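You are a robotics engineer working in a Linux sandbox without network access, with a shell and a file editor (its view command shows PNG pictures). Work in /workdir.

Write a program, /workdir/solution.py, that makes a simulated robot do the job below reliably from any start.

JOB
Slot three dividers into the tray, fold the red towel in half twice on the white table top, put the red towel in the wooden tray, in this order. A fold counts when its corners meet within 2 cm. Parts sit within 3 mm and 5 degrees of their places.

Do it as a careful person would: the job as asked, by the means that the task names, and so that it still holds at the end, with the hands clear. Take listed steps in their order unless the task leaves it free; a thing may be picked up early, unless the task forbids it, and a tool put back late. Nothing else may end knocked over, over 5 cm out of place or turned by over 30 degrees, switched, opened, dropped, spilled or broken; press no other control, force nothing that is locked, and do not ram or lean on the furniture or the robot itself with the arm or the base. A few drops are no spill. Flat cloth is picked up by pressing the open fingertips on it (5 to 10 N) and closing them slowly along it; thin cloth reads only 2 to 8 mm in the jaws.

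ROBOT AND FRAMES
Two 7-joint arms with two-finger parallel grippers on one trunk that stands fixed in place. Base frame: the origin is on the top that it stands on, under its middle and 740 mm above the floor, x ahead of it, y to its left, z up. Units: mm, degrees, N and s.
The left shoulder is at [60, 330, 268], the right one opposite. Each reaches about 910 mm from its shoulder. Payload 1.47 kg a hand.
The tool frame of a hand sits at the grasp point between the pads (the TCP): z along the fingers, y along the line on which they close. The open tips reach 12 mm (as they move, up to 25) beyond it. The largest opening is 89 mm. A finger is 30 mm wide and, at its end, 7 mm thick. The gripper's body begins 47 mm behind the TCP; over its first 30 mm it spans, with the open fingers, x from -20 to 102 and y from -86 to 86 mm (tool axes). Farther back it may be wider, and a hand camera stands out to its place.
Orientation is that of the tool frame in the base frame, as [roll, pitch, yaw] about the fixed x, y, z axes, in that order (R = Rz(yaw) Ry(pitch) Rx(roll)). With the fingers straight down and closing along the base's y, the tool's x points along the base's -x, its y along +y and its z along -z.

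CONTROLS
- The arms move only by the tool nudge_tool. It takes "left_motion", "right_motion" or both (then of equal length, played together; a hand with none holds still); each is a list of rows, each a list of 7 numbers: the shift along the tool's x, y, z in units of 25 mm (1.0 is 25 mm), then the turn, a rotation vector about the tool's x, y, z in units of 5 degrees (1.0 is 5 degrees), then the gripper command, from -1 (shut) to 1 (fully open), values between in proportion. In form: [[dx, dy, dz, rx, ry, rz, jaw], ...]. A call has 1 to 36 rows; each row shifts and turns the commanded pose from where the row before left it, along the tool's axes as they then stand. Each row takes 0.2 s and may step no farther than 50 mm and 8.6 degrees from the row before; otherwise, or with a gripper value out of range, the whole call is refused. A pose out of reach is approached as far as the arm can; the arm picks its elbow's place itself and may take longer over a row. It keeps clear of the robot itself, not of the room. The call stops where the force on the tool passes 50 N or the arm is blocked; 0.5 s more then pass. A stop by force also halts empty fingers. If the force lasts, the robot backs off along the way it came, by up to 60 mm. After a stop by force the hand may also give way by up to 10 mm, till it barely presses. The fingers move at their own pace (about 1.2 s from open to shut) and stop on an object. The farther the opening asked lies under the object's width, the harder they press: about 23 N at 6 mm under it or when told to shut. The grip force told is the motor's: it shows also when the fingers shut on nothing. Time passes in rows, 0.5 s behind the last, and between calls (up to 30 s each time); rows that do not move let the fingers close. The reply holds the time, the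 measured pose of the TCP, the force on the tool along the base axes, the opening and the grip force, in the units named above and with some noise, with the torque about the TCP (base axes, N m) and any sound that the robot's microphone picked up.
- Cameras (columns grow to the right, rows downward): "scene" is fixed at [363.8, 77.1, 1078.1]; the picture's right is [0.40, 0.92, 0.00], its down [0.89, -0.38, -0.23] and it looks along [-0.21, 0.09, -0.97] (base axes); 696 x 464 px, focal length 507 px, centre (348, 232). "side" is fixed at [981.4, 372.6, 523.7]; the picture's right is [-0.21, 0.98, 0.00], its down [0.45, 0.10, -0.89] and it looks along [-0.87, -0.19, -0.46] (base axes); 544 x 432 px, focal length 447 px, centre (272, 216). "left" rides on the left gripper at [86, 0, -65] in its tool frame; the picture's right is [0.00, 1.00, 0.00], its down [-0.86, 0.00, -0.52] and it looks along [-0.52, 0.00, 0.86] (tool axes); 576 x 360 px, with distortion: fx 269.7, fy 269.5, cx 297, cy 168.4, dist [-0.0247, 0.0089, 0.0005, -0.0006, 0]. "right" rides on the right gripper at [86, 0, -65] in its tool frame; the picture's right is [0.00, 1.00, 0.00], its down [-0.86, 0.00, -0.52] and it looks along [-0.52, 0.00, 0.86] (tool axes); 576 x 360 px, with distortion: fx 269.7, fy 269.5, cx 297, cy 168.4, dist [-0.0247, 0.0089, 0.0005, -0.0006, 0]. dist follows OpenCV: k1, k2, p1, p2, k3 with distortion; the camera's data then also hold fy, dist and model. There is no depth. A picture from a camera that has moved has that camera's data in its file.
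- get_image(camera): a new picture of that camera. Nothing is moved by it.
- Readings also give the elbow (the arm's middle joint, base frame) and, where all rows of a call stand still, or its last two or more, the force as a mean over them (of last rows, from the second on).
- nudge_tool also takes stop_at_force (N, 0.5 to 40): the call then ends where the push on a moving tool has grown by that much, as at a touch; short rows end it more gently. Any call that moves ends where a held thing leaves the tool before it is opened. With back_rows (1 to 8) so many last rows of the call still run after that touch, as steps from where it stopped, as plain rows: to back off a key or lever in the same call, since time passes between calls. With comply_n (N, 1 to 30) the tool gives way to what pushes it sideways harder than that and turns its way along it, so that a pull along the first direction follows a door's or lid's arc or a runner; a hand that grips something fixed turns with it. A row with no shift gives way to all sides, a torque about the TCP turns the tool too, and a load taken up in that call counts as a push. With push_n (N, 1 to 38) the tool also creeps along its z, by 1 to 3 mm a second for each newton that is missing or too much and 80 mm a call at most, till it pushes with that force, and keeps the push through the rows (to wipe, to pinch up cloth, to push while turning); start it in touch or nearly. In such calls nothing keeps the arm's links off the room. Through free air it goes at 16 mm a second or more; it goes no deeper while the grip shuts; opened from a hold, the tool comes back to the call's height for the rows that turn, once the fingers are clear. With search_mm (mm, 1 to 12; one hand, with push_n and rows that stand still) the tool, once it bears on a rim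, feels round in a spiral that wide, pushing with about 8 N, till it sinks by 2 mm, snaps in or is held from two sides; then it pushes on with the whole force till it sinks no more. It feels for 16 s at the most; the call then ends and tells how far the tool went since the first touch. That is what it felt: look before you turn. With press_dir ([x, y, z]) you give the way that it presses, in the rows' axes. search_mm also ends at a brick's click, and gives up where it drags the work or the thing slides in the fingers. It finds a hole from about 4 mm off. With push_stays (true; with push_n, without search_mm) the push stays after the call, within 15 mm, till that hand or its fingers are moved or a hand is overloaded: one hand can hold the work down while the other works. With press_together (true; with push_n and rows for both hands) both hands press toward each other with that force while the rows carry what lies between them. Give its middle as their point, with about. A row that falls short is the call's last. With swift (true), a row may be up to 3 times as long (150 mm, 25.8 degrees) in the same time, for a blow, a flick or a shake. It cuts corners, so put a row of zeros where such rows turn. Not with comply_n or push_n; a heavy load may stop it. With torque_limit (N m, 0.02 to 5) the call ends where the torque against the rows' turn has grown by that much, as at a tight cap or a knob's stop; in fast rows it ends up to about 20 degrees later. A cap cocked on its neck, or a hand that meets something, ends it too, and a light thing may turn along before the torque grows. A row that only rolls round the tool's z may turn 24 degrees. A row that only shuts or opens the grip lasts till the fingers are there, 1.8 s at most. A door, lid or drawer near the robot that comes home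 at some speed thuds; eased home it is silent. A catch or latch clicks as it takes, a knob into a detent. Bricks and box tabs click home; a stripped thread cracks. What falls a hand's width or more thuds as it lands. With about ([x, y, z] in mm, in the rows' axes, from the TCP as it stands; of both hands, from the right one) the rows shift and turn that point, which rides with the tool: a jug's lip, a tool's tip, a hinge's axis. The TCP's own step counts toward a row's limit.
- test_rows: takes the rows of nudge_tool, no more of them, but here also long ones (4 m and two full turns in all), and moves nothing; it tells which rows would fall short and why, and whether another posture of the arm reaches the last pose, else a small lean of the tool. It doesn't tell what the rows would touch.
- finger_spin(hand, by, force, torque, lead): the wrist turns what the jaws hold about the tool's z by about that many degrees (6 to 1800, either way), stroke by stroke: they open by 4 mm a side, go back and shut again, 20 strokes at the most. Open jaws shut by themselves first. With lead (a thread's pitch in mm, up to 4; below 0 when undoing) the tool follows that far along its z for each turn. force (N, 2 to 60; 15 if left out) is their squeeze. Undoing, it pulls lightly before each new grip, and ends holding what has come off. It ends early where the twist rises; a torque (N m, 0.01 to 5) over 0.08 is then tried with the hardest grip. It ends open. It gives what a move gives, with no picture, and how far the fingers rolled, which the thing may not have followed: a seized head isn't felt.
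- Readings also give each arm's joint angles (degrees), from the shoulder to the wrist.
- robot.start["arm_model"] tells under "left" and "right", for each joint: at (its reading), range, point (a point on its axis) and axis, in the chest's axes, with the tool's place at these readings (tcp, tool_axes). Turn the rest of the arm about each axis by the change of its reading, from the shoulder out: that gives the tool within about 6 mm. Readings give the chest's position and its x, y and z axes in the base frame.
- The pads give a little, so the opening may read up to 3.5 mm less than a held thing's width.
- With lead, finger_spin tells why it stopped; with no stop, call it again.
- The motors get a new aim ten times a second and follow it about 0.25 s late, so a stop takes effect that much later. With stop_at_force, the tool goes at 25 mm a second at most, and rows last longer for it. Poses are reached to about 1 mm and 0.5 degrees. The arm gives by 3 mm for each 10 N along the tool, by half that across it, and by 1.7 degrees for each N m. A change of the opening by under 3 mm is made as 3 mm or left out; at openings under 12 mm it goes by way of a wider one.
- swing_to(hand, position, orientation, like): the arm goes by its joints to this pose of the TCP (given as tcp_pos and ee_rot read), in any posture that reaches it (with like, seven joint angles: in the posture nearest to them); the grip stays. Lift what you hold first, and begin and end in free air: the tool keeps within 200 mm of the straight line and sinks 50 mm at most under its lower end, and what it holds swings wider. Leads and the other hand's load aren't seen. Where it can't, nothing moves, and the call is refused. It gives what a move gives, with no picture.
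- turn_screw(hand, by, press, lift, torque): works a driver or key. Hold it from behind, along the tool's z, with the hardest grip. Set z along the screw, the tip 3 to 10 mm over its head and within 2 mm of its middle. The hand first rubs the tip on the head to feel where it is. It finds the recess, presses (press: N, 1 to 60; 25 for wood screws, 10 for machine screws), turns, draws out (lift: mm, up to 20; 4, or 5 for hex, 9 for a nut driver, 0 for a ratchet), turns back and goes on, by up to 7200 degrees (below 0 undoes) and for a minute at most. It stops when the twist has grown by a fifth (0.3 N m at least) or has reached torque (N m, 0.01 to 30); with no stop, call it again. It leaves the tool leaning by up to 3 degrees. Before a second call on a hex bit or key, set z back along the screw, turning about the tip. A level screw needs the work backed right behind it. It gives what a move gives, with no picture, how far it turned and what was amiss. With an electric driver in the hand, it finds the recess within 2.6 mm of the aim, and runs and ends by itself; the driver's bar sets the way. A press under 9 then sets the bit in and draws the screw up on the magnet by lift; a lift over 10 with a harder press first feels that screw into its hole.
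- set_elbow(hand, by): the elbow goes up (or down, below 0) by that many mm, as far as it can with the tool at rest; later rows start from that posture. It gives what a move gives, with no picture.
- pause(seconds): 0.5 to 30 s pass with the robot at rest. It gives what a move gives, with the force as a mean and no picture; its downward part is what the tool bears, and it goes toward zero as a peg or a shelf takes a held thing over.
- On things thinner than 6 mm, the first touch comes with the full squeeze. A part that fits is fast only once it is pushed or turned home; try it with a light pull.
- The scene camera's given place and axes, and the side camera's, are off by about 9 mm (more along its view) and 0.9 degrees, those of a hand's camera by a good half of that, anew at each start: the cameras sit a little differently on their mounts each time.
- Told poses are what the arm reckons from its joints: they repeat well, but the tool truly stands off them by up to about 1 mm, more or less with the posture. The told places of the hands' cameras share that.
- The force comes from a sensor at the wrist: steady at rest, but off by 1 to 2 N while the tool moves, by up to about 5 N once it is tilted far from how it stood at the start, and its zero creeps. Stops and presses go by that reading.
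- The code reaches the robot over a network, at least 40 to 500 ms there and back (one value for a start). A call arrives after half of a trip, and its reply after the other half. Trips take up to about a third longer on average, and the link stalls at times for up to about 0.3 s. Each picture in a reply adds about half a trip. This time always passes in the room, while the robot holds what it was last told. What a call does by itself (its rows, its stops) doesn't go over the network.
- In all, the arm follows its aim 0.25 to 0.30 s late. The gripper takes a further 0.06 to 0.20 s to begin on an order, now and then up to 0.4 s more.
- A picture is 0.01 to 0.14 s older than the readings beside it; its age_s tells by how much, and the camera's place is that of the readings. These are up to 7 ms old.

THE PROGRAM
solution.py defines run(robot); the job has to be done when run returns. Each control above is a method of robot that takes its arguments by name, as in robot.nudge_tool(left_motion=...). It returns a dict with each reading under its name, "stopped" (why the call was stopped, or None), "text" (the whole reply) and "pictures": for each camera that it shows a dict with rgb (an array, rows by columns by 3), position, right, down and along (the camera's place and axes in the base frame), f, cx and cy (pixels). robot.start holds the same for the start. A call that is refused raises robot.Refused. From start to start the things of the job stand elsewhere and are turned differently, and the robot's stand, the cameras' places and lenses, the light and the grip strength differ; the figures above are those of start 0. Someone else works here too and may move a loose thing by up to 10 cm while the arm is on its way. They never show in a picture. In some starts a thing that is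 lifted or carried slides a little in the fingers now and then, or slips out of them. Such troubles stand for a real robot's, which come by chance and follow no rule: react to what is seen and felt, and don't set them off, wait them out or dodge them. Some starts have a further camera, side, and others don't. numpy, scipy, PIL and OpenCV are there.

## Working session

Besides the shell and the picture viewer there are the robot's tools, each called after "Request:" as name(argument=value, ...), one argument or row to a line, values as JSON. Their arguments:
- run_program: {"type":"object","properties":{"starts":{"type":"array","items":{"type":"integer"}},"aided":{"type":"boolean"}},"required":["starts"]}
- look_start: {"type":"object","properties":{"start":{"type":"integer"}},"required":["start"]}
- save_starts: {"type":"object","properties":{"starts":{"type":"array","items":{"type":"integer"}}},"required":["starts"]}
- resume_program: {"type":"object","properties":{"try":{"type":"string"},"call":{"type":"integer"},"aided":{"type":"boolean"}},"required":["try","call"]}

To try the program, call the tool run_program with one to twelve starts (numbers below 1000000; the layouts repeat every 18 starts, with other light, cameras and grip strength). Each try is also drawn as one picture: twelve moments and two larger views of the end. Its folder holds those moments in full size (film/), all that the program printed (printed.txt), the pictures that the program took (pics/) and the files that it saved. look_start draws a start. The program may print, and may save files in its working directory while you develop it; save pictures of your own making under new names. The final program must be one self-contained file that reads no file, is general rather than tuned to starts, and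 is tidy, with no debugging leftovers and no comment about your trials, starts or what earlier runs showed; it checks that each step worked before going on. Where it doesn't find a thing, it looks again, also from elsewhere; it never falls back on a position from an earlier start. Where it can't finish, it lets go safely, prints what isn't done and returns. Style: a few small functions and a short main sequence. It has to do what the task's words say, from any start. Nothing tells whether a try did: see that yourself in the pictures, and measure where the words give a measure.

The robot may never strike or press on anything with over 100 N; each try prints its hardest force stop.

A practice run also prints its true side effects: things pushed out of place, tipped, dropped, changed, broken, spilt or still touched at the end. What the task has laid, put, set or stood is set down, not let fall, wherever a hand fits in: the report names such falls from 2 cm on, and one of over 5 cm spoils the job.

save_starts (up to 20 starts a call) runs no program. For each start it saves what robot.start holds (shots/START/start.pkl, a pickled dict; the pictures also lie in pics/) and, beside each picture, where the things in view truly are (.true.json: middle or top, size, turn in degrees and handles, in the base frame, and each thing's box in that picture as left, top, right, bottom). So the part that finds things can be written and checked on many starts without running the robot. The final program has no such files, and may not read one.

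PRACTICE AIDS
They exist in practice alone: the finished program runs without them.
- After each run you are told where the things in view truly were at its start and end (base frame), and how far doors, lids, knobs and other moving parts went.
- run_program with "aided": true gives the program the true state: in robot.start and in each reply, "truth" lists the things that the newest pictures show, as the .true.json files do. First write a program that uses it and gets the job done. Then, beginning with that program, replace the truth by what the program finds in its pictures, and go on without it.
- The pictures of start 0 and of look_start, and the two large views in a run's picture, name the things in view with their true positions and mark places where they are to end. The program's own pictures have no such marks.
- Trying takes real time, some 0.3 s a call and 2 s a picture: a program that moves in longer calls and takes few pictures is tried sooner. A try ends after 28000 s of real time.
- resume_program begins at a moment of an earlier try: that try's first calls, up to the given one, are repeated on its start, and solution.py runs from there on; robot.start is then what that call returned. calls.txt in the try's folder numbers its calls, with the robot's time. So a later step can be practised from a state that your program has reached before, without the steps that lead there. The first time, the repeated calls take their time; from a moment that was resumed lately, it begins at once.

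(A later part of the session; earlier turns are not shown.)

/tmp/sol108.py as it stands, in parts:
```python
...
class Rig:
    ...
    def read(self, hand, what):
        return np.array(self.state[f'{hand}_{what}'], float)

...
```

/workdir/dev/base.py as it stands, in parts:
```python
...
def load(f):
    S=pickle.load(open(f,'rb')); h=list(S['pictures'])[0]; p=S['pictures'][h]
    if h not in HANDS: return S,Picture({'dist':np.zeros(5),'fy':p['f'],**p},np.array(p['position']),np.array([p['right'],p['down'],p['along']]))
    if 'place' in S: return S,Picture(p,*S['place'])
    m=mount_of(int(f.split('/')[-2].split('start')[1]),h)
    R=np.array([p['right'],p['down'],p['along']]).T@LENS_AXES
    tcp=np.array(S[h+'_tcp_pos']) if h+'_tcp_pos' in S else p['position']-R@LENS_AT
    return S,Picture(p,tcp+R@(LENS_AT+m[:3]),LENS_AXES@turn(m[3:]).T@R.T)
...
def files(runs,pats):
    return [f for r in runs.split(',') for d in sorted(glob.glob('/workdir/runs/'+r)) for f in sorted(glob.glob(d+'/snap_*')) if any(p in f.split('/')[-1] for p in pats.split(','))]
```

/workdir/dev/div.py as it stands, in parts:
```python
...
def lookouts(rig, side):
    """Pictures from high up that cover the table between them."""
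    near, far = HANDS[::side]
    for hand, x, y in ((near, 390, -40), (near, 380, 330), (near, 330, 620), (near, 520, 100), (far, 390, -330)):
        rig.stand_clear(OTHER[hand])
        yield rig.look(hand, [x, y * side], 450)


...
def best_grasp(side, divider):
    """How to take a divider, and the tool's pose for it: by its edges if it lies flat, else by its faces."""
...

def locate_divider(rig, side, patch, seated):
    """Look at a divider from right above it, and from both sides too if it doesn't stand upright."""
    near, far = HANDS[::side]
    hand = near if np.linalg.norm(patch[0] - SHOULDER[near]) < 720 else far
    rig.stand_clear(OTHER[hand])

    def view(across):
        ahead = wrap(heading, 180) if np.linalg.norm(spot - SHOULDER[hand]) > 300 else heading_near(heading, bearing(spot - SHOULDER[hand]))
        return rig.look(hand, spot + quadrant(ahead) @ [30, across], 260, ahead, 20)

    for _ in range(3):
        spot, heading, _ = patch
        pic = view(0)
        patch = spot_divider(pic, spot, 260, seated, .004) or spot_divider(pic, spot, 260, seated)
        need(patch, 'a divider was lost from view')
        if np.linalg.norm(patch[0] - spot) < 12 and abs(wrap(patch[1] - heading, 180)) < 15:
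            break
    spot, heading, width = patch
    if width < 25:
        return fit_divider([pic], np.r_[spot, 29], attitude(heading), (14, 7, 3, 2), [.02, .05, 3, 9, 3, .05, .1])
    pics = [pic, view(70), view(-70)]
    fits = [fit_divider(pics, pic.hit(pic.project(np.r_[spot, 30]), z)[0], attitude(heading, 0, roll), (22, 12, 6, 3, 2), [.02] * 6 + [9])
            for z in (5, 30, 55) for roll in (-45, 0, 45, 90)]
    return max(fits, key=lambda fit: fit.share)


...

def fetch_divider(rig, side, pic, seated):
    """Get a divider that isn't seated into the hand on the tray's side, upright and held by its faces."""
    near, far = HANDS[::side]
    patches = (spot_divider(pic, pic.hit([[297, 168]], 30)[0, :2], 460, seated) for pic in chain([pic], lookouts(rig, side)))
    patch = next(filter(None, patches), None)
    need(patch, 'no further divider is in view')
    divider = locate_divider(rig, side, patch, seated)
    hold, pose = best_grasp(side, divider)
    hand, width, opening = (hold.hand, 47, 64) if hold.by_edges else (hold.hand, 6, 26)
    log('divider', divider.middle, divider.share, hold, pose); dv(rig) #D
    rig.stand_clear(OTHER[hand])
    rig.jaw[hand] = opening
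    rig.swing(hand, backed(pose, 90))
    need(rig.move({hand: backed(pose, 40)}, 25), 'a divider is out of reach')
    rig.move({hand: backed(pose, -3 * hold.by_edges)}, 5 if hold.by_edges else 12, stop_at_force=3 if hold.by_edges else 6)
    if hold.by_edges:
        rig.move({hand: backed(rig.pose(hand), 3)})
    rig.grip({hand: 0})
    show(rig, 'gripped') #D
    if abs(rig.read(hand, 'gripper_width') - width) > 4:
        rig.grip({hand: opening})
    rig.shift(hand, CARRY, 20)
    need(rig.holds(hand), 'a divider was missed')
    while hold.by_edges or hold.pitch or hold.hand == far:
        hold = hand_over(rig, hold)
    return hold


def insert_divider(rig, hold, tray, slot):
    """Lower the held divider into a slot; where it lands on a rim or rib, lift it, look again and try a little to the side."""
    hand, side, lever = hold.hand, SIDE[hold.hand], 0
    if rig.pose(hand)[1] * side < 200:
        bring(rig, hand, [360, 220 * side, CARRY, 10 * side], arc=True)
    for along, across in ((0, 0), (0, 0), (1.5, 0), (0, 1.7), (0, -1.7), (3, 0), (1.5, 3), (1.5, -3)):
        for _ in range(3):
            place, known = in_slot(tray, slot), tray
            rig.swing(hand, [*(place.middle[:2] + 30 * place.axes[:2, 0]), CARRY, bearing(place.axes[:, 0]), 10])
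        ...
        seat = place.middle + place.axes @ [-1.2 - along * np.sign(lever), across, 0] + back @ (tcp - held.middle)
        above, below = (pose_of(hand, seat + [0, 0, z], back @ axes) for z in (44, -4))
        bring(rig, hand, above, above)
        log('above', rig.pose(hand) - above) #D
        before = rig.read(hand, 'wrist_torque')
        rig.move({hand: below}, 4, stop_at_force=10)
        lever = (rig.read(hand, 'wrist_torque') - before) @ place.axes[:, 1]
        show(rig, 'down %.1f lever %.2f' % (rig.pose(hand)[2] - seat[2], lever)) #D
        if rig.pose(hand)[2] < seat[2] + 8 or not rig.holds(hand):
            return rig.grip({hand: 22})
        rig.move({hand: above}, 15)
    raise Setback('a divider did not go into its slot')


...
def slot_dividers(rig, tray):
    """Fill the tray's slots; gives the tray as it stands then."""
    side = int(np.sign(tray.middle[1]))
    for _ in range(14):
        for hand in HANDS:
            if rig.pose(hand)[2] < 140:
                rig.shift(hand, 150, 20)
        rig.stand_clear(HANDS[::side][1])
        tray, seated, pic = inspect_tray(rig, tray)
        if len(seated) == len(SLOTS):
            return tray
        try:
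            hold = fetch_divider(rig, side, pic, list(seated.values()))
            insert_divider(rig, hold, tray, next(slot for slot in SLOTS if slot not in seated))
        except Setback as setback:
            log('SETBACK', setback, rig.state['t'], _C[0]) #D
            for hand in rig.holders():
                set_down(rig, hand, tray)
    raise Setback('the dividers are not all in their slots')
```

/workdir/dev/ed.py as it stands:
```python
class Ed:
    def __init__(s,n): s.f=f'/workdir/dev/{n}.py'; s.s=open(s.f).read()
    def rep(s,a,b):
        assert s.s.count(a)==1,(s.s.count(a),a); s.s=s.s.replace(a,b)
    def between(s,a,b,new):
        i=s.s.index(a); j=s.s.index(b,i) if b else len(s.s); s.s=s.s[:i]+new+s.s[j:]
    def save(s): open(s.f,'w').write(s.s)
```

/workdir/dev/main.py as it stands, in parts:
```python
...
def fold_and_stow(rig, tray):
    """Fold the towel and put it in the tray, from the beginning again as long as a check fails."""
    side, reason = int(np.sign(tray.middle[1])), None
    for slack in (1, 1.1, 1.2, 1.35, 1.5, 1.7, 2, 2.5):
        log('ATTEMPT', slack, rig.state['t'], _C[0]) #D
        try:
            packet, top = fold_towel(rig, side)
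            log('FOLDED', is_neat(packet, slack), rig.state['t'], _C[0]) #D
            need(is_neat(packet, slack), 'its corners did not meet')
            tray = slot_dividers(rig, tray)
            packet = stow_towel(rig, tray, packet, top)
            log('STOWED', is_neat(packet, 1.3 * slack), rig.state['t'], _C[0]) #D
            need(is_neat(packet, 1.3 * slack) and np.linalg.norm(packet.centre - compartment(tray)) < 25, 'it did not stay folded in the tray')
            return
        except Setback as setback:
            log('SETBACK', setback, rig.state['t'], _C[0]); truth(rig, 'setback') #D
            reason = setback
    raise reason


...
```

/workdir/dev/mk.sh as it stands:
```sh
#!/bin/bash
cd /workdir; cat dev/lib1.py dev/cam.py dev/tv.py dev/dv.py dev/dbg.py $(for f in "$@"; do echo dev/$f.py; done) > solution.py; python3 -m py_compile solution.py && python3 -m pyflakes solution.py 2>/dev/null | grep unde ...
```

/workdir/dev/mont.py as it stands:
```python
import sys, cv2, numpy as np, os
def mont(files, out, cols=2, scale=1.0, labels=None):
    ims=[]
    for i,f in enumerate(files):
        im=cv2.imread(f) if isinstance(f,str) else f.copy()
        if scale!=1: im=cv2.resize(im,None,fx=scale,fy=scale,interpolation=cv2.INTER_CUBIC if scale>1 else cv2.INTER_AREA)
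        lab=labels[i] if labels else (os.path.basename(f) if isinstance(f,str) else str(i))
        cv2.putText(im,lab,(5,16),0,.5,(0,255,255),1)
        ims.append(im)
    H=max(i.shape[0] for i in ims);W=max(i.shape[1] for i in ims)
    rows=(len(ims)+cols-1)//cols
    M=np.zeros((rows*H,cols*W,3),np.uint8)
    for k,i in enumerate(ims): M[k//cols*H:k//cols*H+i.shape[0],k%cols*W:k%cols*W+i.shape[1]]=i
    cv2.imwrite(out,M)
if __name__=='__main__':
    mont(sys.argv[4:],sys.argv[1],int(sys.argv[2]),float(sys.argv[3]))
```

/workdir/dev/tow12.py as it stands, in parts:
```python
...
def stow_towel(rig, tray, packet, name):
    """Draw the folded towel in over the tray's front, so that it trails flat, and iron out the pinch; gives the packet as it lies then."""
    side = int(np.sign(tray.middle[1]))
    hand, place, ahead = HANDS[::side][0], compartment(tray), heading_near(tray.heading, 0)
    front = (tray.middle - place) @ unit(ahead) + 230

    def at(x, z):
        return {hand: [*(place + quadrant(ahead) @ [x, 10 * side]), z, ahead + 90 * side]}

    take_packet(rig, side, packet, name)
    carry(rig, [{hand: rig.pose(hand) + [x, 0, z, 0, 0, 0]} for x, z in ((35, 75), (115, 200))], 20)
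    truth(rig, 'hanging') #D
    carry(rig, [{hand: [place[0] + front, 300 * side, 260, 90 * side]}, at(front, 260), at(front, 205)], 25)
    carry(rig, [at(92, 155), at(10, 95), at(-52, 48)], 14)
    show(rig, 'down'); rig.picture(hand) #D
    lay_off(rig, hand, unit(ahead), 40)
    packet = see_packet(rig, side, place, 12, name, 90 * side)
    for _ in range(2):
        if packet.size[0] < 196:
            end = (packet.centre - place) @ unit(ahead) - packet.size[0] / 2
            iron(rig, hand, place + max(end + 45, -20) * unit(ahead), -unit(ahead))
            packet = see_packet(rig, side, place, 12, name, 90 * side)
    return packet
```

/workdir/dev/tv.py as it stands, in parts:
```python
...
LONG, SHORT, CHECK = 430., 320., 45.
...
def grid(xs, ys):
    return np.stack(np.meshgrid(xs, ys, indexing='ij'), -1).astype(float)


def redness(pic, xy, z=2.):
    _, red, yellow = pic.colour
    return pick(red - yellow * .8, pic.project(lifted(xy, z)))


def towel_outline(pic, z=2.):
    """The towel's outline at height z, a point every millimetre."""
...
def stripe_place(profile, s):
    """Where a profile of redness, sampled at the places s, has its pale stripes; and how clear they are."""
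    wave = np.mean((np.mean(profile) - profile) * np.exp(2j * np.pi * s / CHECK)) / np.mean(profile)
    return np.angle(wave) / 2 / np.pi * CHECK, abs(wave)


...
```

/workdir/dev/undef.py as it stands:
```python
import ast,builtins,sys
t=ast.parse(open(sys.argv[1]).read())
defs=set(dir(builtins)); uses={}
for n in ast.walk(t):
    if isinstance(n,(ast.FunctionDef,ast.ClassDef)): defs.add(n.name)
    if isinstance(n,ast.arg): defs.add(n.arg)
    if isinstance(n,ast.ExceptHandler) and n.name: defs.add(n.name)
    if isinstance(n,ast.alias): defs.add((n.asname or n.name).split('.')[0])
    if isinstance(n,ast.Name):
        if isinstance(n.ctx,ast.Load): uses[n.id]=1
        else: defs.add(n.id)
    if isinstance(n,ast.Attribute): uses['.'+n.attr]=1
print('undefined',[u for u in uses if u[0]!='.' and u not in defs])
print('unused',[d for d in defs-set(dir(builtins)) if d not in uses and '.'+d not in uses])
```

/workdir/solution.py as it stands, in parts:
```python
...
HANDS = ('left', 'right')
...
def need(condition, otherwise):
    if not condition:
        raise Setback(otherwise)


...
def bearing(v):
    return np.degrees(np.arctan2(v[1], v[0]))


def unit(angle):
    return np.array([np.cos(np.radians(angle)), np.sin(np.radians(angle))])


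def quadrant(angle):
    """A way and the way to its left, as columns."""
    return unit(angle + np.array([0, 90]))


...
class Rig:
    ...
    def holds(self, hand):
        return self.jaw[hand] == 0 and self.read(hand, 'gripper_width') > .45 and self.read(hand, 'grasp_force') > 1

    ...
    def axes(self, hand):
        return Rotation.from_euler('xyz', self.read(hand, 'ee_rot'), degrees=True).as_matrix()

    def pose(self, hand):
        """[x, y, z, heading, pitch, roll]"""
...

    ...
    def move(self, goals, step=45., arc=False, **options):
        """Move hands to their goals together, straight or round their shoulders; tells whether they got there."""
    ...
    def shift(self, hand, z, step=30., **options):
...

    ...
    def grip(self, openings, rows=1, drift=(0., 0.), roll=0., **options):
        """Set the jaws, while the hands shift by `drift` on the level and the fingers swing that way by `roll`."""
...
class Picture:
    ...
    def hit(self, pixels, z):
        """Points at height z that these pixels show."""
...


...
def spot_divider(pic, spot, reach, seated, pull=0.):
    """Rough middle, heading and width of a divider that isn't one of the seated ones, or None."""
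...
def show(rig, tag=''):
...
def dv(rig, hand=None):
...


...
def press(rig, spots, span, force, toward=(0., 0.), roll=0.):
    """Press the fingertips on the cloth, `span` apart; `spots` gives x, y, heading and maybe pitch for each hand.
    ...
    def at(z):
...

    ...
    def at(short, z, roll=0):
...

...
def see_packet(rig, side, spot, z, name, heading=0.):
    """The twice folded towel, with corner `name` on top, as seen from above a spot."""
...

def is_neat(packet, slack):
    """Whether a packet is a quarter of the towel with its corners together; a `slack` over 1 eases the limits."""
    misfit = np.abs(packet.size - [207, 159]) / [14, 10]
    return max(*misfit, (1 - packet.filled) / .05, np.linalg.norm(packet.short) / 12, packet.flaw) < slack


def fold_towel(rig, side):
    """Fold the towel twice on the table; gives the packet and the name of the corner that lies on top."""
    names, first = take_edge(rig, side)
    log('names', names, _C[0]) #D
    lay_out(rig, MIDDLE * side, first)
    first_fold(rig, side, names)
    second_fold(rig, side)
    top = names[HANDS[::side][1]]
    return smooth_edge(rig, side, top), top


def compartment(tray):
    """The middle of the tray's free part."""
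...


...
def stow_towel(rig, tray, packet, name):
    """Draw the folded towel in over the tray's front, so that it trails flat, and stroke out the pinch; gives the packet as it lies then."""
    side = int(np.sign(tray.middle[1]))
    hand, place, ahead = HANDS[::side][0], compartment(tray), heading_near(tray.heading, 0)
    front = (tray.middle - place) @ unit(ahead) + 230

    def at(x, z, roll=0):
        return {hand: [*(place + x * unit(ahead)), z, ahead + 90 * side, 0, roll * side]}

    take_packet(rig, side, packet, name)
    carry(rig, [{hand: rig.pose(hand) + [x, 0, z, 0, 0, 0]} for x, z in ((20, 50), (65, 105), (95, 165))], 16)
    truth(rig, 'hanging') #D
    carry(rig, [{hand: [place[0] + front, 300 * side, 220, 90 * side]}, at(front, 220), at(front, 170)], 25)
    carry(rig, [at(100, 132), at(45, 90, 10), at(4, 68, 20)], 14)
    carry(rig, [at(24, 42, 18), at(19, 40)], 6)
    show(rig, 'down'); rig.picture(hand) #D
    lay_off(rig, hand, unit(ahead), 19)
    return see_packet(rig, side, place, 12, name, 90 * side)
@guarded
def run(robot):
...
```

```bash
cd /workdir; cat dev/base.py | head -30; cat > /tmp/t.py <<'EOF'
exec(open('/workdir/dev/base.py').read())
log=lambda *a:None
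ims=[];labs=[]
for f in files('1[01]?_start*','firstfold')+files('09?_start*','firstfold'):
    s,pic=load(f)
    try:
        o=towel_outline(pic); y=o[np.abs(o[:,0]-330)<30,1].mean()
        sx=np.arange(-CHECK,CHECK); place,clear=stripe_place(redness(pic,np.array([330,y])+grid(sx,np.arange(-15,16,3))).mean(1),sx)
        c=o[np.abs(o[:,1]-y)<60]
        print(f.split('/')[-2], 'stripe %.0f near %.0f far %.0f  near+215-stripe %.0f'%(330+place,c[:,0].min(),c[:,0].max(), c[:,0].min()+215-330-place))
    except Exception as e: print(f,e)
EOF
python /tmp/t.py
```

```text
import sys,pickle,glob,time,os
sys.path.insert(0,'/workdir/dev')
exec(''.join(open(f'/workdir/dev/{n}.py').read() for n in ('lib1','cam','tv','dv')))
LOG=[]
def log(*a): LOG.append(' '.join(map(str,a)))
from mont import mont
np.set_printoptions(precision=1,suppress=True,linewidth=200)
_M={}
def mount_of(st,h):
    if (st,h) not in _M: _M[st,h]=find_mount([pickle.load(open(f'/workdir/shots/{st}/start.pkl','rb'))['pictures'][h]])[0]
    return _M[st,h]
def load(f):
    S=pickle.load(open(f,'rb')); h=list(S['pictures'])[0]; p=S['pictures'][h]
    if h not in HANDS: return S,Picture({'dist':np.zeros(5),'fy':p['f'],**p},np.array(p['position']),np.array([p['right'],p['down'],p['along']]))
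    if 'place' in S: return S,Picture(p,*S['place'])
    m=mount_of(int(f.split('/')[-2].split('start')[1]),h)
    R=np.array([p['right'],p['down'],p['along']]).T@LENS_AXES
    tcp=np.array(S[h+'_tcp_pos']) if h+'_tcp_pos' in S else p['position']-R@LENS_AT
    return S,Picture(p,tcp+R@(LENS_AT+m[:3]),LENS_AXES@turn(m[3:]).T@R.T)
def own(S):
    T=[t for t in S.get('truth',[]) if t['name']=='red towel']
    return np.array(T[0]['own_corners']) if T else None
def ortho(pic,c,S,res=1.,z=2.,ang=0):
    s=np.arange(-S/2,S/2,res); g=grid(s,s)@turn([0,0,ang])[:2,:2].T
    uv=pic.project(lifted(g+c[:2],z)).astype(np.float32); rgb=pic.data['rgb']
    return np.clip(cv2.remap(np.ascontiguousarray(rgb[:,:,::-1]),uv[...,0],uv[...,1],cv2.INTER_LINEAR)*(210/np.percentile(rgb,90)),0,255).astype(np.uint8)
def files(runs,pats):
    return [f for r in runs.split(',') for d in sorted(glob.glob('/workdir/runs/'+r)) for f in sorted(glob.glob(d+'/snap_*')) if any(p in f.split('/')[-1] for p in pats.split(','))]
104_start17 stripe 325 near 146 far 460  near+215-stripe 36
106_start10 stripe 331 near 144 far 457  near+215-stripe 28
107_start10 stripe 337 near 183 far 452  near+215-stripe 61
108_start0 stripe 339 near 166 far 455  near+215-stripe 42
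108_start1 stripe 336 near 168 far 515  near+215-stripe 47
108_start1 stripe 340 near 190 far 550  near+215-stripe 65
108_start16 stripe 320 near 133 far 540  near+215-stripe 28
108_start2 stripe 329 near 168 far 550  near+215-stripe 54
108_start5 stripe 333 near 147 far 543  near+215-stripe 29
108_start9 stripe 339 near 167 far 454  near+215-stripe 43
111_start11 stripe 335 near 155 far 512  near+215-stripe 35
111_start13 stripe 331 near 170 far 456  near+215-stripe 54
111_start14 stripe 332 near 148 far 521  near+215-stripe 31
111_start17 stripe 308 near 155 far 457  near+215-stripe 62
111_start2 stripe 334 near 148 far 537  near+215-stripe 29
111_start3 stripe 332 near 172 far 457  near+215-stripe 55
111_start6 stripe 335 near 165 far 512  near+215-stripe 45
111_start8 stripe 349 near 128 far 456  near+215-stripe -6
093_start0 stripe 344 near 184 far 459  near+215-stripe 55
093_start0 stripe 338 near 185 far 458  near+215-stripe 61
094_start10 stripe 313 near 143 far 468  near+215-stripe 45
094_start10 stripe 340 near 167 far 458  near+215-stripe 42
095_start10 stripe 331 near 163 far 458  near+215-stripe 47
```

```bash
cd /workdir; cp dev/div.py dev/div_old2.py; cat > /tmp/e.py <<'EOF'
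exec(open('/workdir/dev/ed.py').read())
e=Ed('tow')
e.rep("at(45, 90, 10), at(4, 68, 20)", "at(52, 92, 10), at(14, 68, 20)")
e.rep("at(100, 132)", "at(104, 132)")
e.rep("at(24, 42, 18), at(19, 40)", "at(34, 42, 18), at(29, 40)")
e.rep('''    return see_packet(rig, side, place, 12, name, 90 * side)
''','''    packet = see_packet(rig, side, place, 12, name, 90 * side)
    end = (packet.centre - place) @ unit(ahead) - packet.size[0] / 2
    if packet.size[0] < 190 and end > -85:
        press(rig, {hand: at(end + 14, 0)[hand][[0, 1, 3]]}, 13, 7)
        rig.grip({hand: 13}, 10, -min(205 - packet.size[0], end + 100) * unit(ahead), push_n=7)
        rig.shift(hand, 130, 14)
        packet = see_packet(rig, side, place, 12, name, 90 * side)
    return packet
''')
e.between('def is_neat(', 'def fold_towel', '''def is_neat(packet, slack, hump=0.):
    """Whether a packet is a quarter of the towel with its corners together; a `slack` over 1 eases the limits, a `hump` may shorten it."""
    misfit = np.abs(packet.size - [207 - hump / 2, 160]) / [14 + hump / 2, 10]
    return max(*misfit, (1 - packet.filled) / (.05 + hump / 1000), np.linalg.norm(packet.short) / 12.5, packet.flaw) < slack


''')
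e.save()
e=Ed('main')
e.rep('''            log('STOWED', is_neat(packet, 1.3 * slack), rig.state['t'], _C[0]) #D
            need(is_neat(packet, 1.3 * slack) and np.linalg.norm(packet.centre - compartment(tray)) < 25, 'it did not stay folded in the tray')
''','''            log('STOWED', is_neat(packet, 1.2 * slack, 45), rig.state['t'], _C[0]) #D
            need(is_neat(packet, 1.2 * slack, 45), 'it did not stay folded in the tray')
            need(np.all(np.abs((packet.corner - compartment(tray)) @ quadrant(tray.heading)) < [125, 103]), 'it lay against a wall of the tray')
''')
e.save()
e=Ed('cap')
e.between('def is_neat','CAP = ','''def is_neat(packet, slack, hump=0):
    log('NEAT', [s for s in (1, 1.2, 1.4, 1.6, 2, 3, 99) if _is_neat(packet, s, hump)][0])
    return _is_neat(packet, 2.5, hump)
''')
e.save()
e=Ed('div')
e.rep('''def locate_divider(rig, side, patch, seated):
    """Look at a divider from right above it, and from both sides too if it doesn't stand upright."""
    near, far = HANDS[::side]
''','''def find_divider(rig, side, pic, others):
    """Find a divider besides some others, and look at it from right above, and from both sides too if it doesn't stand upright."""
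    near, far = HANDS[::side]
    patches = (spot_divider(pic, pic.hit([[297, 168]], 30)[0, :2], 460, others) for pic in chain([pic], lookouts(rig, side)))
    patch = next(filter(None, patches), None)
    need(patch, 'no further divider is in view')
''')
e.rep("spot_divider(pic, spot, 260, seated, .004) or spot_divider(pic, spot, 260, seated)", "spot_divider(pic, spot, 260, others, .004) or spot_divider(pic, spot, 260, others)")
e.between('def fetch_divider', "    hold, pose = best_grasp(side, divider)", '''def fetch_divider(rig, side, divider):
    """Get a divider into the hand on the tray's side, upright and held by its faces."""
''')
e.rep("hold.hand == far:", "SIDE[hold.hand] != side:")
e.rep('''        if rig.pose(hand)[2] < seat[2] + 8 or not rig.holds(hand):
            return rig.grip({hand: 22})
''','''        proud = (rig.pose(hand)[2] - seat[2]) * rig.holds(hand)
        if proud < 18:
            rig.grip({hand: 22})
            if proud > 2:
                press_home(rig, hand, place)
            return
''')
e.rep('''def insert_divider(''','''def press_home(rig, hand, place):
    """Push a divider that stands proud of its slot down with the shut fingertips."""
    rig.shift(hand, 115)
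    rig.grip({hand: 0})
    rig.move({hand: [*place.middle[:2], 110, bearing(place.axes[:, 0])]})
    rig.shift(hand, 74, 4, stop_at_force=15)
    show(rig, 'pressed home'); dv(rig) #D


def insert_divider(''')
e.rep('''    """Fill the tray's slots; gives the tray as it stands then."""
    side = int(np.sign(tray.middle[1]))
''','''    """Fill the tray's slots; gives the tray as it stands then. A fallen divider that is missed waits a round, as it may lean on another."""
    side, missed = int(np.sign(tray.middle[1])), []
''')
e.rep('''        try:
            hold = fetch_divider(rig, side, pic, list(seated.values()))
''','''        others, missed = [*seated.values(), *missed], []
        try:
            divider = find_divider(rig, side, pic, others)
            if abs(divider.axes[2, 2]) < .9 and len(others) < 2:
                missed = [divider]
            hold, missed = fetch_divider(rig, side, divider), []
''')
e.save()
EOF
python /tmp/e.py; dev/mk.sh div tow main cap; python dev/undef.py solution.py; grep -h "S down" runs/111_start*/log.txt | grep lever | awk '{print $3}' | sort -n | tr '\n' ' '
```

```text
undefined []
unused ['resumed', '_stow', '__init__', 'time', 'START', '_', 'variant']
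-4.8 -3.9 -3.9 -2.9 -2.2 -1.6 -1.5 -1.5 -1.5 -1.3 -1.3 -1.2 -1.1 -1.0 -1.0 -0.9 -0.9 -0.8 -0.8 -0.8 -0.7 -0.7 -0.7 -0.7 -0.4 -0.2 -0.2 0.2 0.3 0.4 0.4 0.4 0.7 1.7 2.8 9.0 10.8 12.1 17.2 29.0 
```

Request:
run_program(
  starts=[18,22,25,28,35,20,32,23,27,30,33,34],
  aided=true,
)

```text
start 18: the program ran to its end; ended at 609 s after 306 calls; force stops 0; side effects: lt towel is still touched; picture: runs/127_start18/film.png
truly, at the start (base frame, mm): tray divider middle [280.0, -180.0, 30.0], turned 178.0 degrees; tray divider middle [281.0, -140.0, 30.0], turned 178.0 degrees; tray divider middle [282.0, -100.0, 30.0], turned 178.0 degrees; red towel middle [234.0, 113.0, 22.0], its own corners [[336.0, 174.0, 1.0], [249.0, 229.0, 1.0], [83.0, 60.0, 1.0], [291.0, 15.0, 1.0]], 28% lying open; white table top top [100.0, 200.0, 0.0], turned 90.0 degrees; wooden tray top [274.0, 550.0, 6.0], turned 90.0 degrees; slotted block middle [281.0, -140.0, 11.0], turned 178.0 degrees; wooden tray middle [222.0, 550.0, 20.0], turned 90.0 degrees
truly, at the end (base frame, mm): tray divider middle [145.0, 550.0, 30.0], turned -90.0 degrees; tray divider middle [110.0, 550.0, 30.0], turned -90.0 degrees; tray divider middle [74.0, 550.0, 30.0], turned -90.0 degrees; red towel middle [225.0, 240.0, 28.0], its own corners [[179.0, 381.0, 31.0], [258.0, 260.0, 87.0], [239.0, -5.0, 33.0], [338.0, 273.0, 1.0]], 38% lying open; white table top top [100.0, 200.0, 0.0], turned 90.0 degrees; wooden tray top [275.0, 550.0, 6.0], turned 90.0 degrees; slotted block middle [281.0, -141.0, 11.0], turned 178.0 degrees; wooden tray middle [222.0, 550.0, 20.0], turned 90.0 degrees
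crashed

start 22: the program ran to its end; ended at 621 s after 349 calls; force stops 0; side effects: none; picture: runs/127_start22/film.png
truly, at the start (base frame, mm): tray divider middle [161.0, 178.0, 30.0], turned -3.0 degrees; tray divider middle [159.0, 138.0, 30.0], turned -3.0 degrees; tray divider middle [157.0, 98.0, 30.0], turned -3.0 degrees; red towel middle [282.0, -118.0, 19.0], its own corners [[170.0, -180.0, 14.0], [279.0, -217.0, 1.0], [411.0, -76.0, 1.0], [257.0, 4.0, 1.0]], 23% lying open; white table top top [300.0, -200.0, 0.0], turned -90.0 degrees; wooden tray top [125.0, -550.0, 6.0], turned -90.0 degrees; wooden tray middle [178.0, -550.0, 20.0], turned -90.0 degrees
truly, at the end (base frame, mm): tray divider middle [256.0, -549.0, 30.0], turned -90.0 degrees; tray divider middle [291.0, -550.0, 30.0], turned -90.0 degrees; tray divider middle [326.0, -548.0, 30.0], turned -89.0 degrees; red towel middle [130.0, -551.0, 12.0], its own corners [[230.0, -631.0, 9.0], [230.0, -629.0, 14.0], [219.0, -622.0, 19.0], [225.0, -625.0, 7.0]], 25% lying open; white table top top [300.0, -200.0, 0.0], turned -90.0 degrees; wooden tray top [126.0, -549.0, 6.0], turned -90.0 degrees; wooden tray middle [178.0, -549.0, 20.0], turned -90.0 degrees

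start 25: the program ran to its end; ended at 550 s after 327 calls; force stops 0; side effects: lt towel is still touched; picture: runs/127_start25/film.png
truly, at the start (base frame, mm): tray divider middle [302.0, 274.0, 30.0], turned -35.0 degrees; tray divider middle [279.0, 242.0, 30.0], turned -35.0 degrees; tray divider middle [256.0, 209.0, 30.0], turned -35.0 degrees; red towel middle [226.0, -143.0, 21.0], its own corners [[142.0, -225.0, 3.0], [247.0, -241.0, 1.0], [345.0, -54.0, 1.0], [189.0, 11.0, 1.0]], 26% lying open; white table top top [300.0, -200.0, 0.0], turned -90.0 degrees; wooden tray top [125.0, -550.0, 6.0], turned -90.0 degrees; slotted block middle [279.0, 242.0, 11.0], turned -35.0 degrees; wooden tray middle [178.0, -550.0, 20.0], turned -90.0 degrees
truly, at the end (base frame, mm): tray divider middle [256.0, -550.0, 30.0], turned 90.0 degrees; tray divider middle [291.0, -550.0, 30.0], turned 90.0 degrees; tray divider middle [326.0, -550.0, 30.0], turned -90.0 degrees; red towel middle [349.0, -222.0, 195.0], its own corners [[390.0, 16.0, 252.0], [327.0, -77.0, 12.0], [367.0, -469.0, 139.0], [359.0, -287.0, 359.0]], 20% lying open; white table top top [300.0, -200.0, 0.0], turned -90.0 degrees; wooden tray top [125.0, -550.0, 6.0], turned -90.0 degrees
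crashed

start 28: the program ran to its end; ended at 668 s after 365 calls; force stops 0; side effects: none; picture: runs/127_start28/film.png
truly, at the start (base frame, mm): tray divider middle [296.0, -152.0, 30.0], turned 173.0 degrees; tray divider middle [301.0, -112.0, 30.0], turned 173.0 degrees; tray divider middle [306.0, -72.0, 30.0], turned 173.0 degrees; red towel middle [234.0, 74.0, 20.0], its own corners [[328.0, 141.0, 1.0], [240.0, 188.0, 23.0], [83.0, 20.0, 1.0], [293.0, -11.0, 3.0]], 26% lying open; white table top top [100.0, 200.0, 0.0], turned 90.0 degrees; wooden tray top [274.0, 550.0, 6.0], turned 90.0 degrees; wooden tray middle [222.0, 550.0, 20.0], turned 90.0 degrees; slotted block middle [301.0, -112.0, 11.0], turned 173.0 degrees
truly, at the end (base frame, mm): tray divider middle [144.0, 550.0, 30.0], turned -90.0 degrees; tray divider middle [109.0, 550.0, 30.0], turned -90.0 degrees; tray divider middle [74.0, 550.0, 30.0], turned -90.0 degrees; red towel middle [268.0, 551.0, 14.0], its own corners [[356.0, 634.0, 10.0], [356.0, 645.0, 11.0], [362.0, 629.0, 14.0], [353.0, 632.0, 7.0]], 24% lying open; white table top top [100.0, 200.0, 0.0], turned 90.0 degrees; wooden tray top [274.0, 550.0, 6.0], turned 90.0 degrees; wooden tray middle [222.0, 550.0, 20.0], turned 90.0 degrees

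start 35: the program ran to its end; ended at 866 s after 417 calls; force stops 0; side effects: none; picture: runs/127_start35/film.png
truly, at the start (base frame, mm): tray divider middle [301.0, -268.0, 30.0], turned 165.0 degrees; tray divider middle [312.0, -229.0, 30.0], turned 165.0 degrees; tray divider middle [322.0, -190.0, 30.0], turned 165.0 degrees; red towel middle [182.0, 146.0, 20.0], its own corners [[288.0, 192.0, 1.0], [175.0, 245.0, 1.0], [37.0, 114.0, 1.0], [213.0, 84.0, 42.0]], 26% lying open; white table top top [100.0, 200.0, 0.0], turned 90.0 degrees; wooden tray top [274.0, 550.0, 6.0], turned 90.0 degrees; slotted block middle [312.0, -229.0, 11.0], turned 165.0 degrees; wooden tray middle [222.0, 550.0, 20.0], turned 90.0 degrees
truly, at the end (base frame, mm): tray divider middle [143.0, 546.0, 30.0], turned -89.0 degrees; tray divider middle [107.0, 545.0, 30.0], turned -89.0 degrees; tray divider middle [73.0, 546.0, 30.0], turned -89.0 degrees; red towel middle [269.0, 549.0, 13.0], its own corners [[371.0, 620.0, 16.0], [365.0, 622.0, 7.0], [365.0, 630.0, 9.0], [369.0, 633.0, 15.0]], 25% lying open; white table top top [100.0, 200.0, 0.0], turned 90.0 degrees; wooden tray top [273.0, 548.0, 6.0], turned 91.0 degrees; wooden tray middle [221.0, 547.0, 20.0], turned 91.0 degrees

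start 20: the program ran to its end; ended at 768 s after 427 calls; force stops 0; side effects: none; picture: runs/127_start20/film.png
truly, at the start (base frame, mm): tray divider middle [136.0, 160.0, 30.0], turned 22.0 degrees; tray divider middle [151.0, 123.0, 30.0], turned 22.0 degrees; tray divider middle [167.0, 86.0, 30.0], turned 22.0 degrees; red towel middle [188.0, -98.0, 20.0], its own corners [[94.0, -147.0, 5.0], [196.0, -199.0, 1.0], [335.0, -49.0, 1.0], [130.0, -23.0, 3.0]], 25% lying open; white table top top [300.0, -200.0, 0.0], turned -90.0 degrees; wooden tray top [125.0, -550.0, 6.0], turned -90.0 degrees; wooden tray middle [178.0, -550.0, 20.0], turned -90.0 degrees; slotted block middle [151.0, 123.0, 11.0], turned 22.0 degrees
truly, at the end (base frame, mm): tray divider middle [256.0, -548.0, 30.0], turned -90.0 degrees; tray divider middle [326.0, -549.0, 30.0], turned -90.0 degrees; tray divider middle [290.0, -548.0, 30.0], turned -90.0 degrees; red towel middle [147.0, -558.0, 19.0], its own corners [[212.0, -643.0, 16.0], [192.0, -647.0, 11.0], [202.0, -648.0, 14.0], [202.0, -648.0, 31.0]], 18% lying open; white table top top [300.0, -200.0, 0.0], turned -90.0 degrees; wooden tray top [126.0, -549.0, 6.0], turned -90.0 degrees; wooden tray middle [178.0, -549.0, 20.0], turned -90.0 degrees
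crashed

start 32: the program ran to its end; ended at 795 s after 411 calls; force stops 0; side effects: none; picture: runs/127_start32/film.png
truly, at the start (base frame, mm): tray divider middle [76.0, 220.0, 30.0], turned 23.0 degrees; tray divider middle [92.0, 183.0, 30.0], turned 23.0 degrees; tray divider middle [107.0, 146.0, 30.0], turned 23.0 degrees; red towel middle [225.0, -77.0, 20.0], its own corners [[122.0, -147.0, 1.0], [220.0, -180.0, 4.0], [356.0, -34.0, 1.0], [181.0, 56.0, 1.0]], 29% lying open; white table top top [300.0, -200.0, 0.0], turned -90.0 degrees; wooden tray top [126.0, -550.0, 6.0], turned -90.0 degrees; wooden tray middle [178.0, -550.0, 20.0], turned -90.0 degrees
truly, at the end (base frame, mm): tray divider middle [247.0, -549.0, 30.0], turned -90.0 degrees; tray divider middle [283.0, -548.0, 30.0], turned 90.0 degrees; tray divider middle [317.0, -548.0, 30.0], turned -89.0 degrees; red towel middle [119.0, -552.0, 21.0], its own corners [[180.0, -630.0, 15.0], [173.0, -627.0, 30.0], [170.0, -618.0, 19.0], [173.0, -614.0, 15.0]], 17% lying open; white table top top [300.0, -200.0, 0.0], turned -90.0 degrees; wooden tray top [117.0, -550.0, 6.0], turned -90.0 degrees; wooden tray middle [169.0, -549.0, 20.0], turned -90.0 degrees
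crashed

start 23: the program ran to its end; ended at 436 s after 237 calls; force stops 0; side effects: none; picture: runs/127_start23/film.png
truly, at the start (base frame, mm): tray divider middle [172.0, 185.0, 30.0], turned 5.0 degrees; tray divider middle [175.0, 145.0, 30.0], turned 5.0 degrees; tray divider middle [179.0, 105.0, 30.0], turned 5.0 degrees; red towel middle [281.0, -111.0, 21.0], its own corners [[197.0, -195.0, 1.0], [283.0, -211.0, 1.0], [407.0, -25.0, 1.0], [284.0, 44.0, 1.0]], 25% lying open; white table top top [300.0, -200.0, 0.0], turned -90.0 degrees; wooden tray top [126.0, -550.0, 6.0], turned -90.0 degrees; slotted block middle [175.0, 145.0, 11.0], turned 5.0 degrees; wooden tray middle [178.0, -550.0, 20.0], turned -90.0 degrees
truly, at the end (base frame, mm): tray divider middle [292.0, -551.0, 30.0], turned -90.0 degrees; tray divider middle [257.0, -550.0, 30.0], turned -90.0 degrees; tray divider middle [328.0, -551.0, 30.0], turned -90.0 degrees; red towel middle [305.0, -207.0, 14.0], its own corners [[443.0, -193.0, 1.0], [199.0, -17.0, 31.0], [423.0, -294.0, 10.0], [398.0, -257.0, 1.0]], 36% lying open; white table top top [300.0, -200.0, 0.0], turned -90.0 degrees; wooden tray top [127.0, -551.0, 6.0], turned -90.0 degrees
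crashed

start 27: the program ran to its end; ended at 766 s after 424 calls; force stops 0; side effects: none; picture: runs/127_start27/film.png
truly, at the start (base frame, mm): tray divider middle [294.0, -147.0, 30.0], turned 160.0 degrees; tray divider middle [308.0, -110.0, 30.0], turned 160.0 degrees; tray divider middle [322.0, -72.0, 30.0], turned 160.0 degrees; red towel middle [235.0, 147.0, 19.0], its own corners [[316.0, 214.0, 1.0], [206.0, 245.0, 1.0], [103.0, 63.0, 1.0], [262.0, 0.0, 1.0]], 27% lying open; white table top top [100.0, 200.0, 0.0], turned 90.0 degrees; wooden tray top [274.0, 550.0, 6.0], turned 90.0 degrees; wooden tray middle [222.0, 550.0, 20.0], turned 90.0 degrees; slotted block middle [308.0, -110.0, 11.0], turned 160.0 degrees
truly, at the end (base frame, mm): tray divider middle [144.0, 543.0, 30.0], turned -88.0 degrees; tray divider middle [109.0, 541.0, 30.0], turned -89.0 degrees; tray divider middle [73.0, 540.0, 30.0], turned -88.0 degrees; red towel middle [275.0, 543.0, 14.0], its own corners [[357.0, 630.0, 11.0], [362.0, 633.0, 16.0], [366.0, 624.0, 16.0], [367.0, 611.0, 7.0]], 23% lying open; white table top top [100.0, 200.0, 0.0], turned 90.0 degrees; wooden tray top [274.0, 545.0, 6.0], turned 91.0 degrees; wooden tray middle [222.0, 544.0, 20.0], turned 91.0 degrees

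start 30: the program ran to its end; ended at 719 s after 387 calls; force stops 0; side effects: none; picture: runs/127_start30/film.png
truly, at the start (base frame, mm): tray divider middle [264.0, 251.0, 30.0], turned -23.0 degrees; tray divider middle [248.0, 214.0, 30.0], turned -23.0 degrees; tray divider middle [233.0, 177.0, 30.0], turned -23.0 degrees; red towel middle [256.0, -124.0, 19.0], its own corners [[168.0, -205.0, 1.0], [268.0, -232.0, 1.0], [390.0, -51.0, 1.0], [231.0, 59.0, 1.0]], 30% lying open; white table top top [300.0, -200.0, 0.0], turned -90.0 degrees; wooden tray top [125.0, -550.0, 6.0], turned -90.0 degrees
truly, at the end (base frame, mm): tray divider middle [255.0, -551.0, 30.0], turned -90.0 degrees; tray divider middle [291.0, -550.0, 30.0], turned -90.0 degrees; tray divider middle [326.0, -549.0, 30.0], turned 90.0 degrees; red towel middle [129.0, -551.0, 14.0], its own corners [[228.0, -615.0, 25.0], [209.0, -625.0, 7.0], [224.0, -629.0, 9.0], [224.0, -645.0, 17.0]], 25% lying open; white table top top [300.0, -200.0, 0.0], turned -90.0 degrees; wooden tray top [125.0, -550.0, 6.0], turned -90.0 degrees; wooden tray middle [178.0, -550.0, 20.0], turned -90.0 degrees

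start 33: the program ran to its end; ended at 609 s after 337 calls; force stops 0; side effects: none; picture: runs/127_start33/film.png
truly, at the start (base frame, mm): tray divider middle [133.0, 173.0, 30.0], turned 22.0 degrees; tray divider middle [148.0, 136.0, 30.0], turned 22.0 degrees; tray divider middle [163.0, 99.0, 30.0], turned 22.0 degrees; red towel middle [183.0, -121.0, 21.0], its own corners [[96.0, -210.0, 1.0], [177.0, -236.0, 2.0], [313.0, -33.0, 1.0], [109.0, 19.0, 1.0]], 31% lying open; white table top top [300.0, -200.0, 0.0], turned -90.0 degrees; wooden tray top [126.0, -550.0, 6.0], turned -90.0 degrees; wooden tray middle [178.0, -550.0, 20.0], turned -90.0 degrees; slotted block middle [148.0, 136.0, 11.0], turned 22.0 degrees
truly, at the end (base frame, mm): tray divider middle [256.0, -548.0, 30.0], turned -90.0 degrees; tray divider middle [290.0, -549.0, 30.0], turned -90.0 degrees; tray divider middle [327.0, -548.0, 30.0], turned -90.0 degrees; red towel middle [110.0, -553.0, 15.0], its own corners [[198.0, -635.0, 7.0], [202.0, -633.0, 16.0], [184.0, -625.0, 24.0], [201.0, -627.0, 7.0]], 23% lying open; white table top top [300.0, -200.0, 0.0], turned -90.0 degrees; wooden tray top [125.0, -549.0, 6.0], turned -90.0 degrees; wooden tray middle [178.0, -549.0, 20.0], turned -90.0 degrees

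start 34: the program ran to its end; ended at 757 s after 362 calls; force stops 0; side effects: none; picture: runs/127_start34/film.png
truly, at the start (base frame, mm): tray divider middle [202.0, 131.0, 30.0], turned -27.0 degrees; tray divider middle [184.0, 96.0, 30.0], turned -27.0 degrees; tray divider middle [166.0, 60.0, 30.0], turned -27.0 degrees; red towel middle [237.0, -160.0, 19.0], its own corners [[176.0, -231.0, 1.0], [275.0, -259.0, 1.0], [335.0, -42.0, 1.0], [170.0, -8.0, 1.0]], 27% lying open; white table top top [300.0, -250.0, 0.0], turned -90.0 degrees; wooden tray top [126.0, -600.0, 6.0], turned -90.0 degrees; slotted block middle [184.0, 96.0, 11.0], turned -27.0 degrees; wooden tray middle [178.0, -600.0, 20.0], turned -90.0 degrees
truly, at the end (base frame, mm): tray divider middle [292.0, -599.0, 30.0], turned 90.0 degrees; tray divider middle [327.0, -599.0, 30.0], turned 90.0 degrees; tray divider middle [256.0, -599.0, 30.0], turned 90.0 degrees; red towel middle [330.0, -140.0, 8.0], its own corners [[431.0, -211.0, 1.0], [432.0, -215.0, 11.0], [415.0, -197.0, 12.0], [411.0, -220.0, 1.0]], 23% lying open; white table top top [300.0, -250.0, 0.0], turned -90.0 degrees; wooden tray top [126.0, -600.0, 6.0], turned -90.0 degrees; slotted block middle [184.0, 95.0, 11.0], turned -27.0 degrees
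crashed
```

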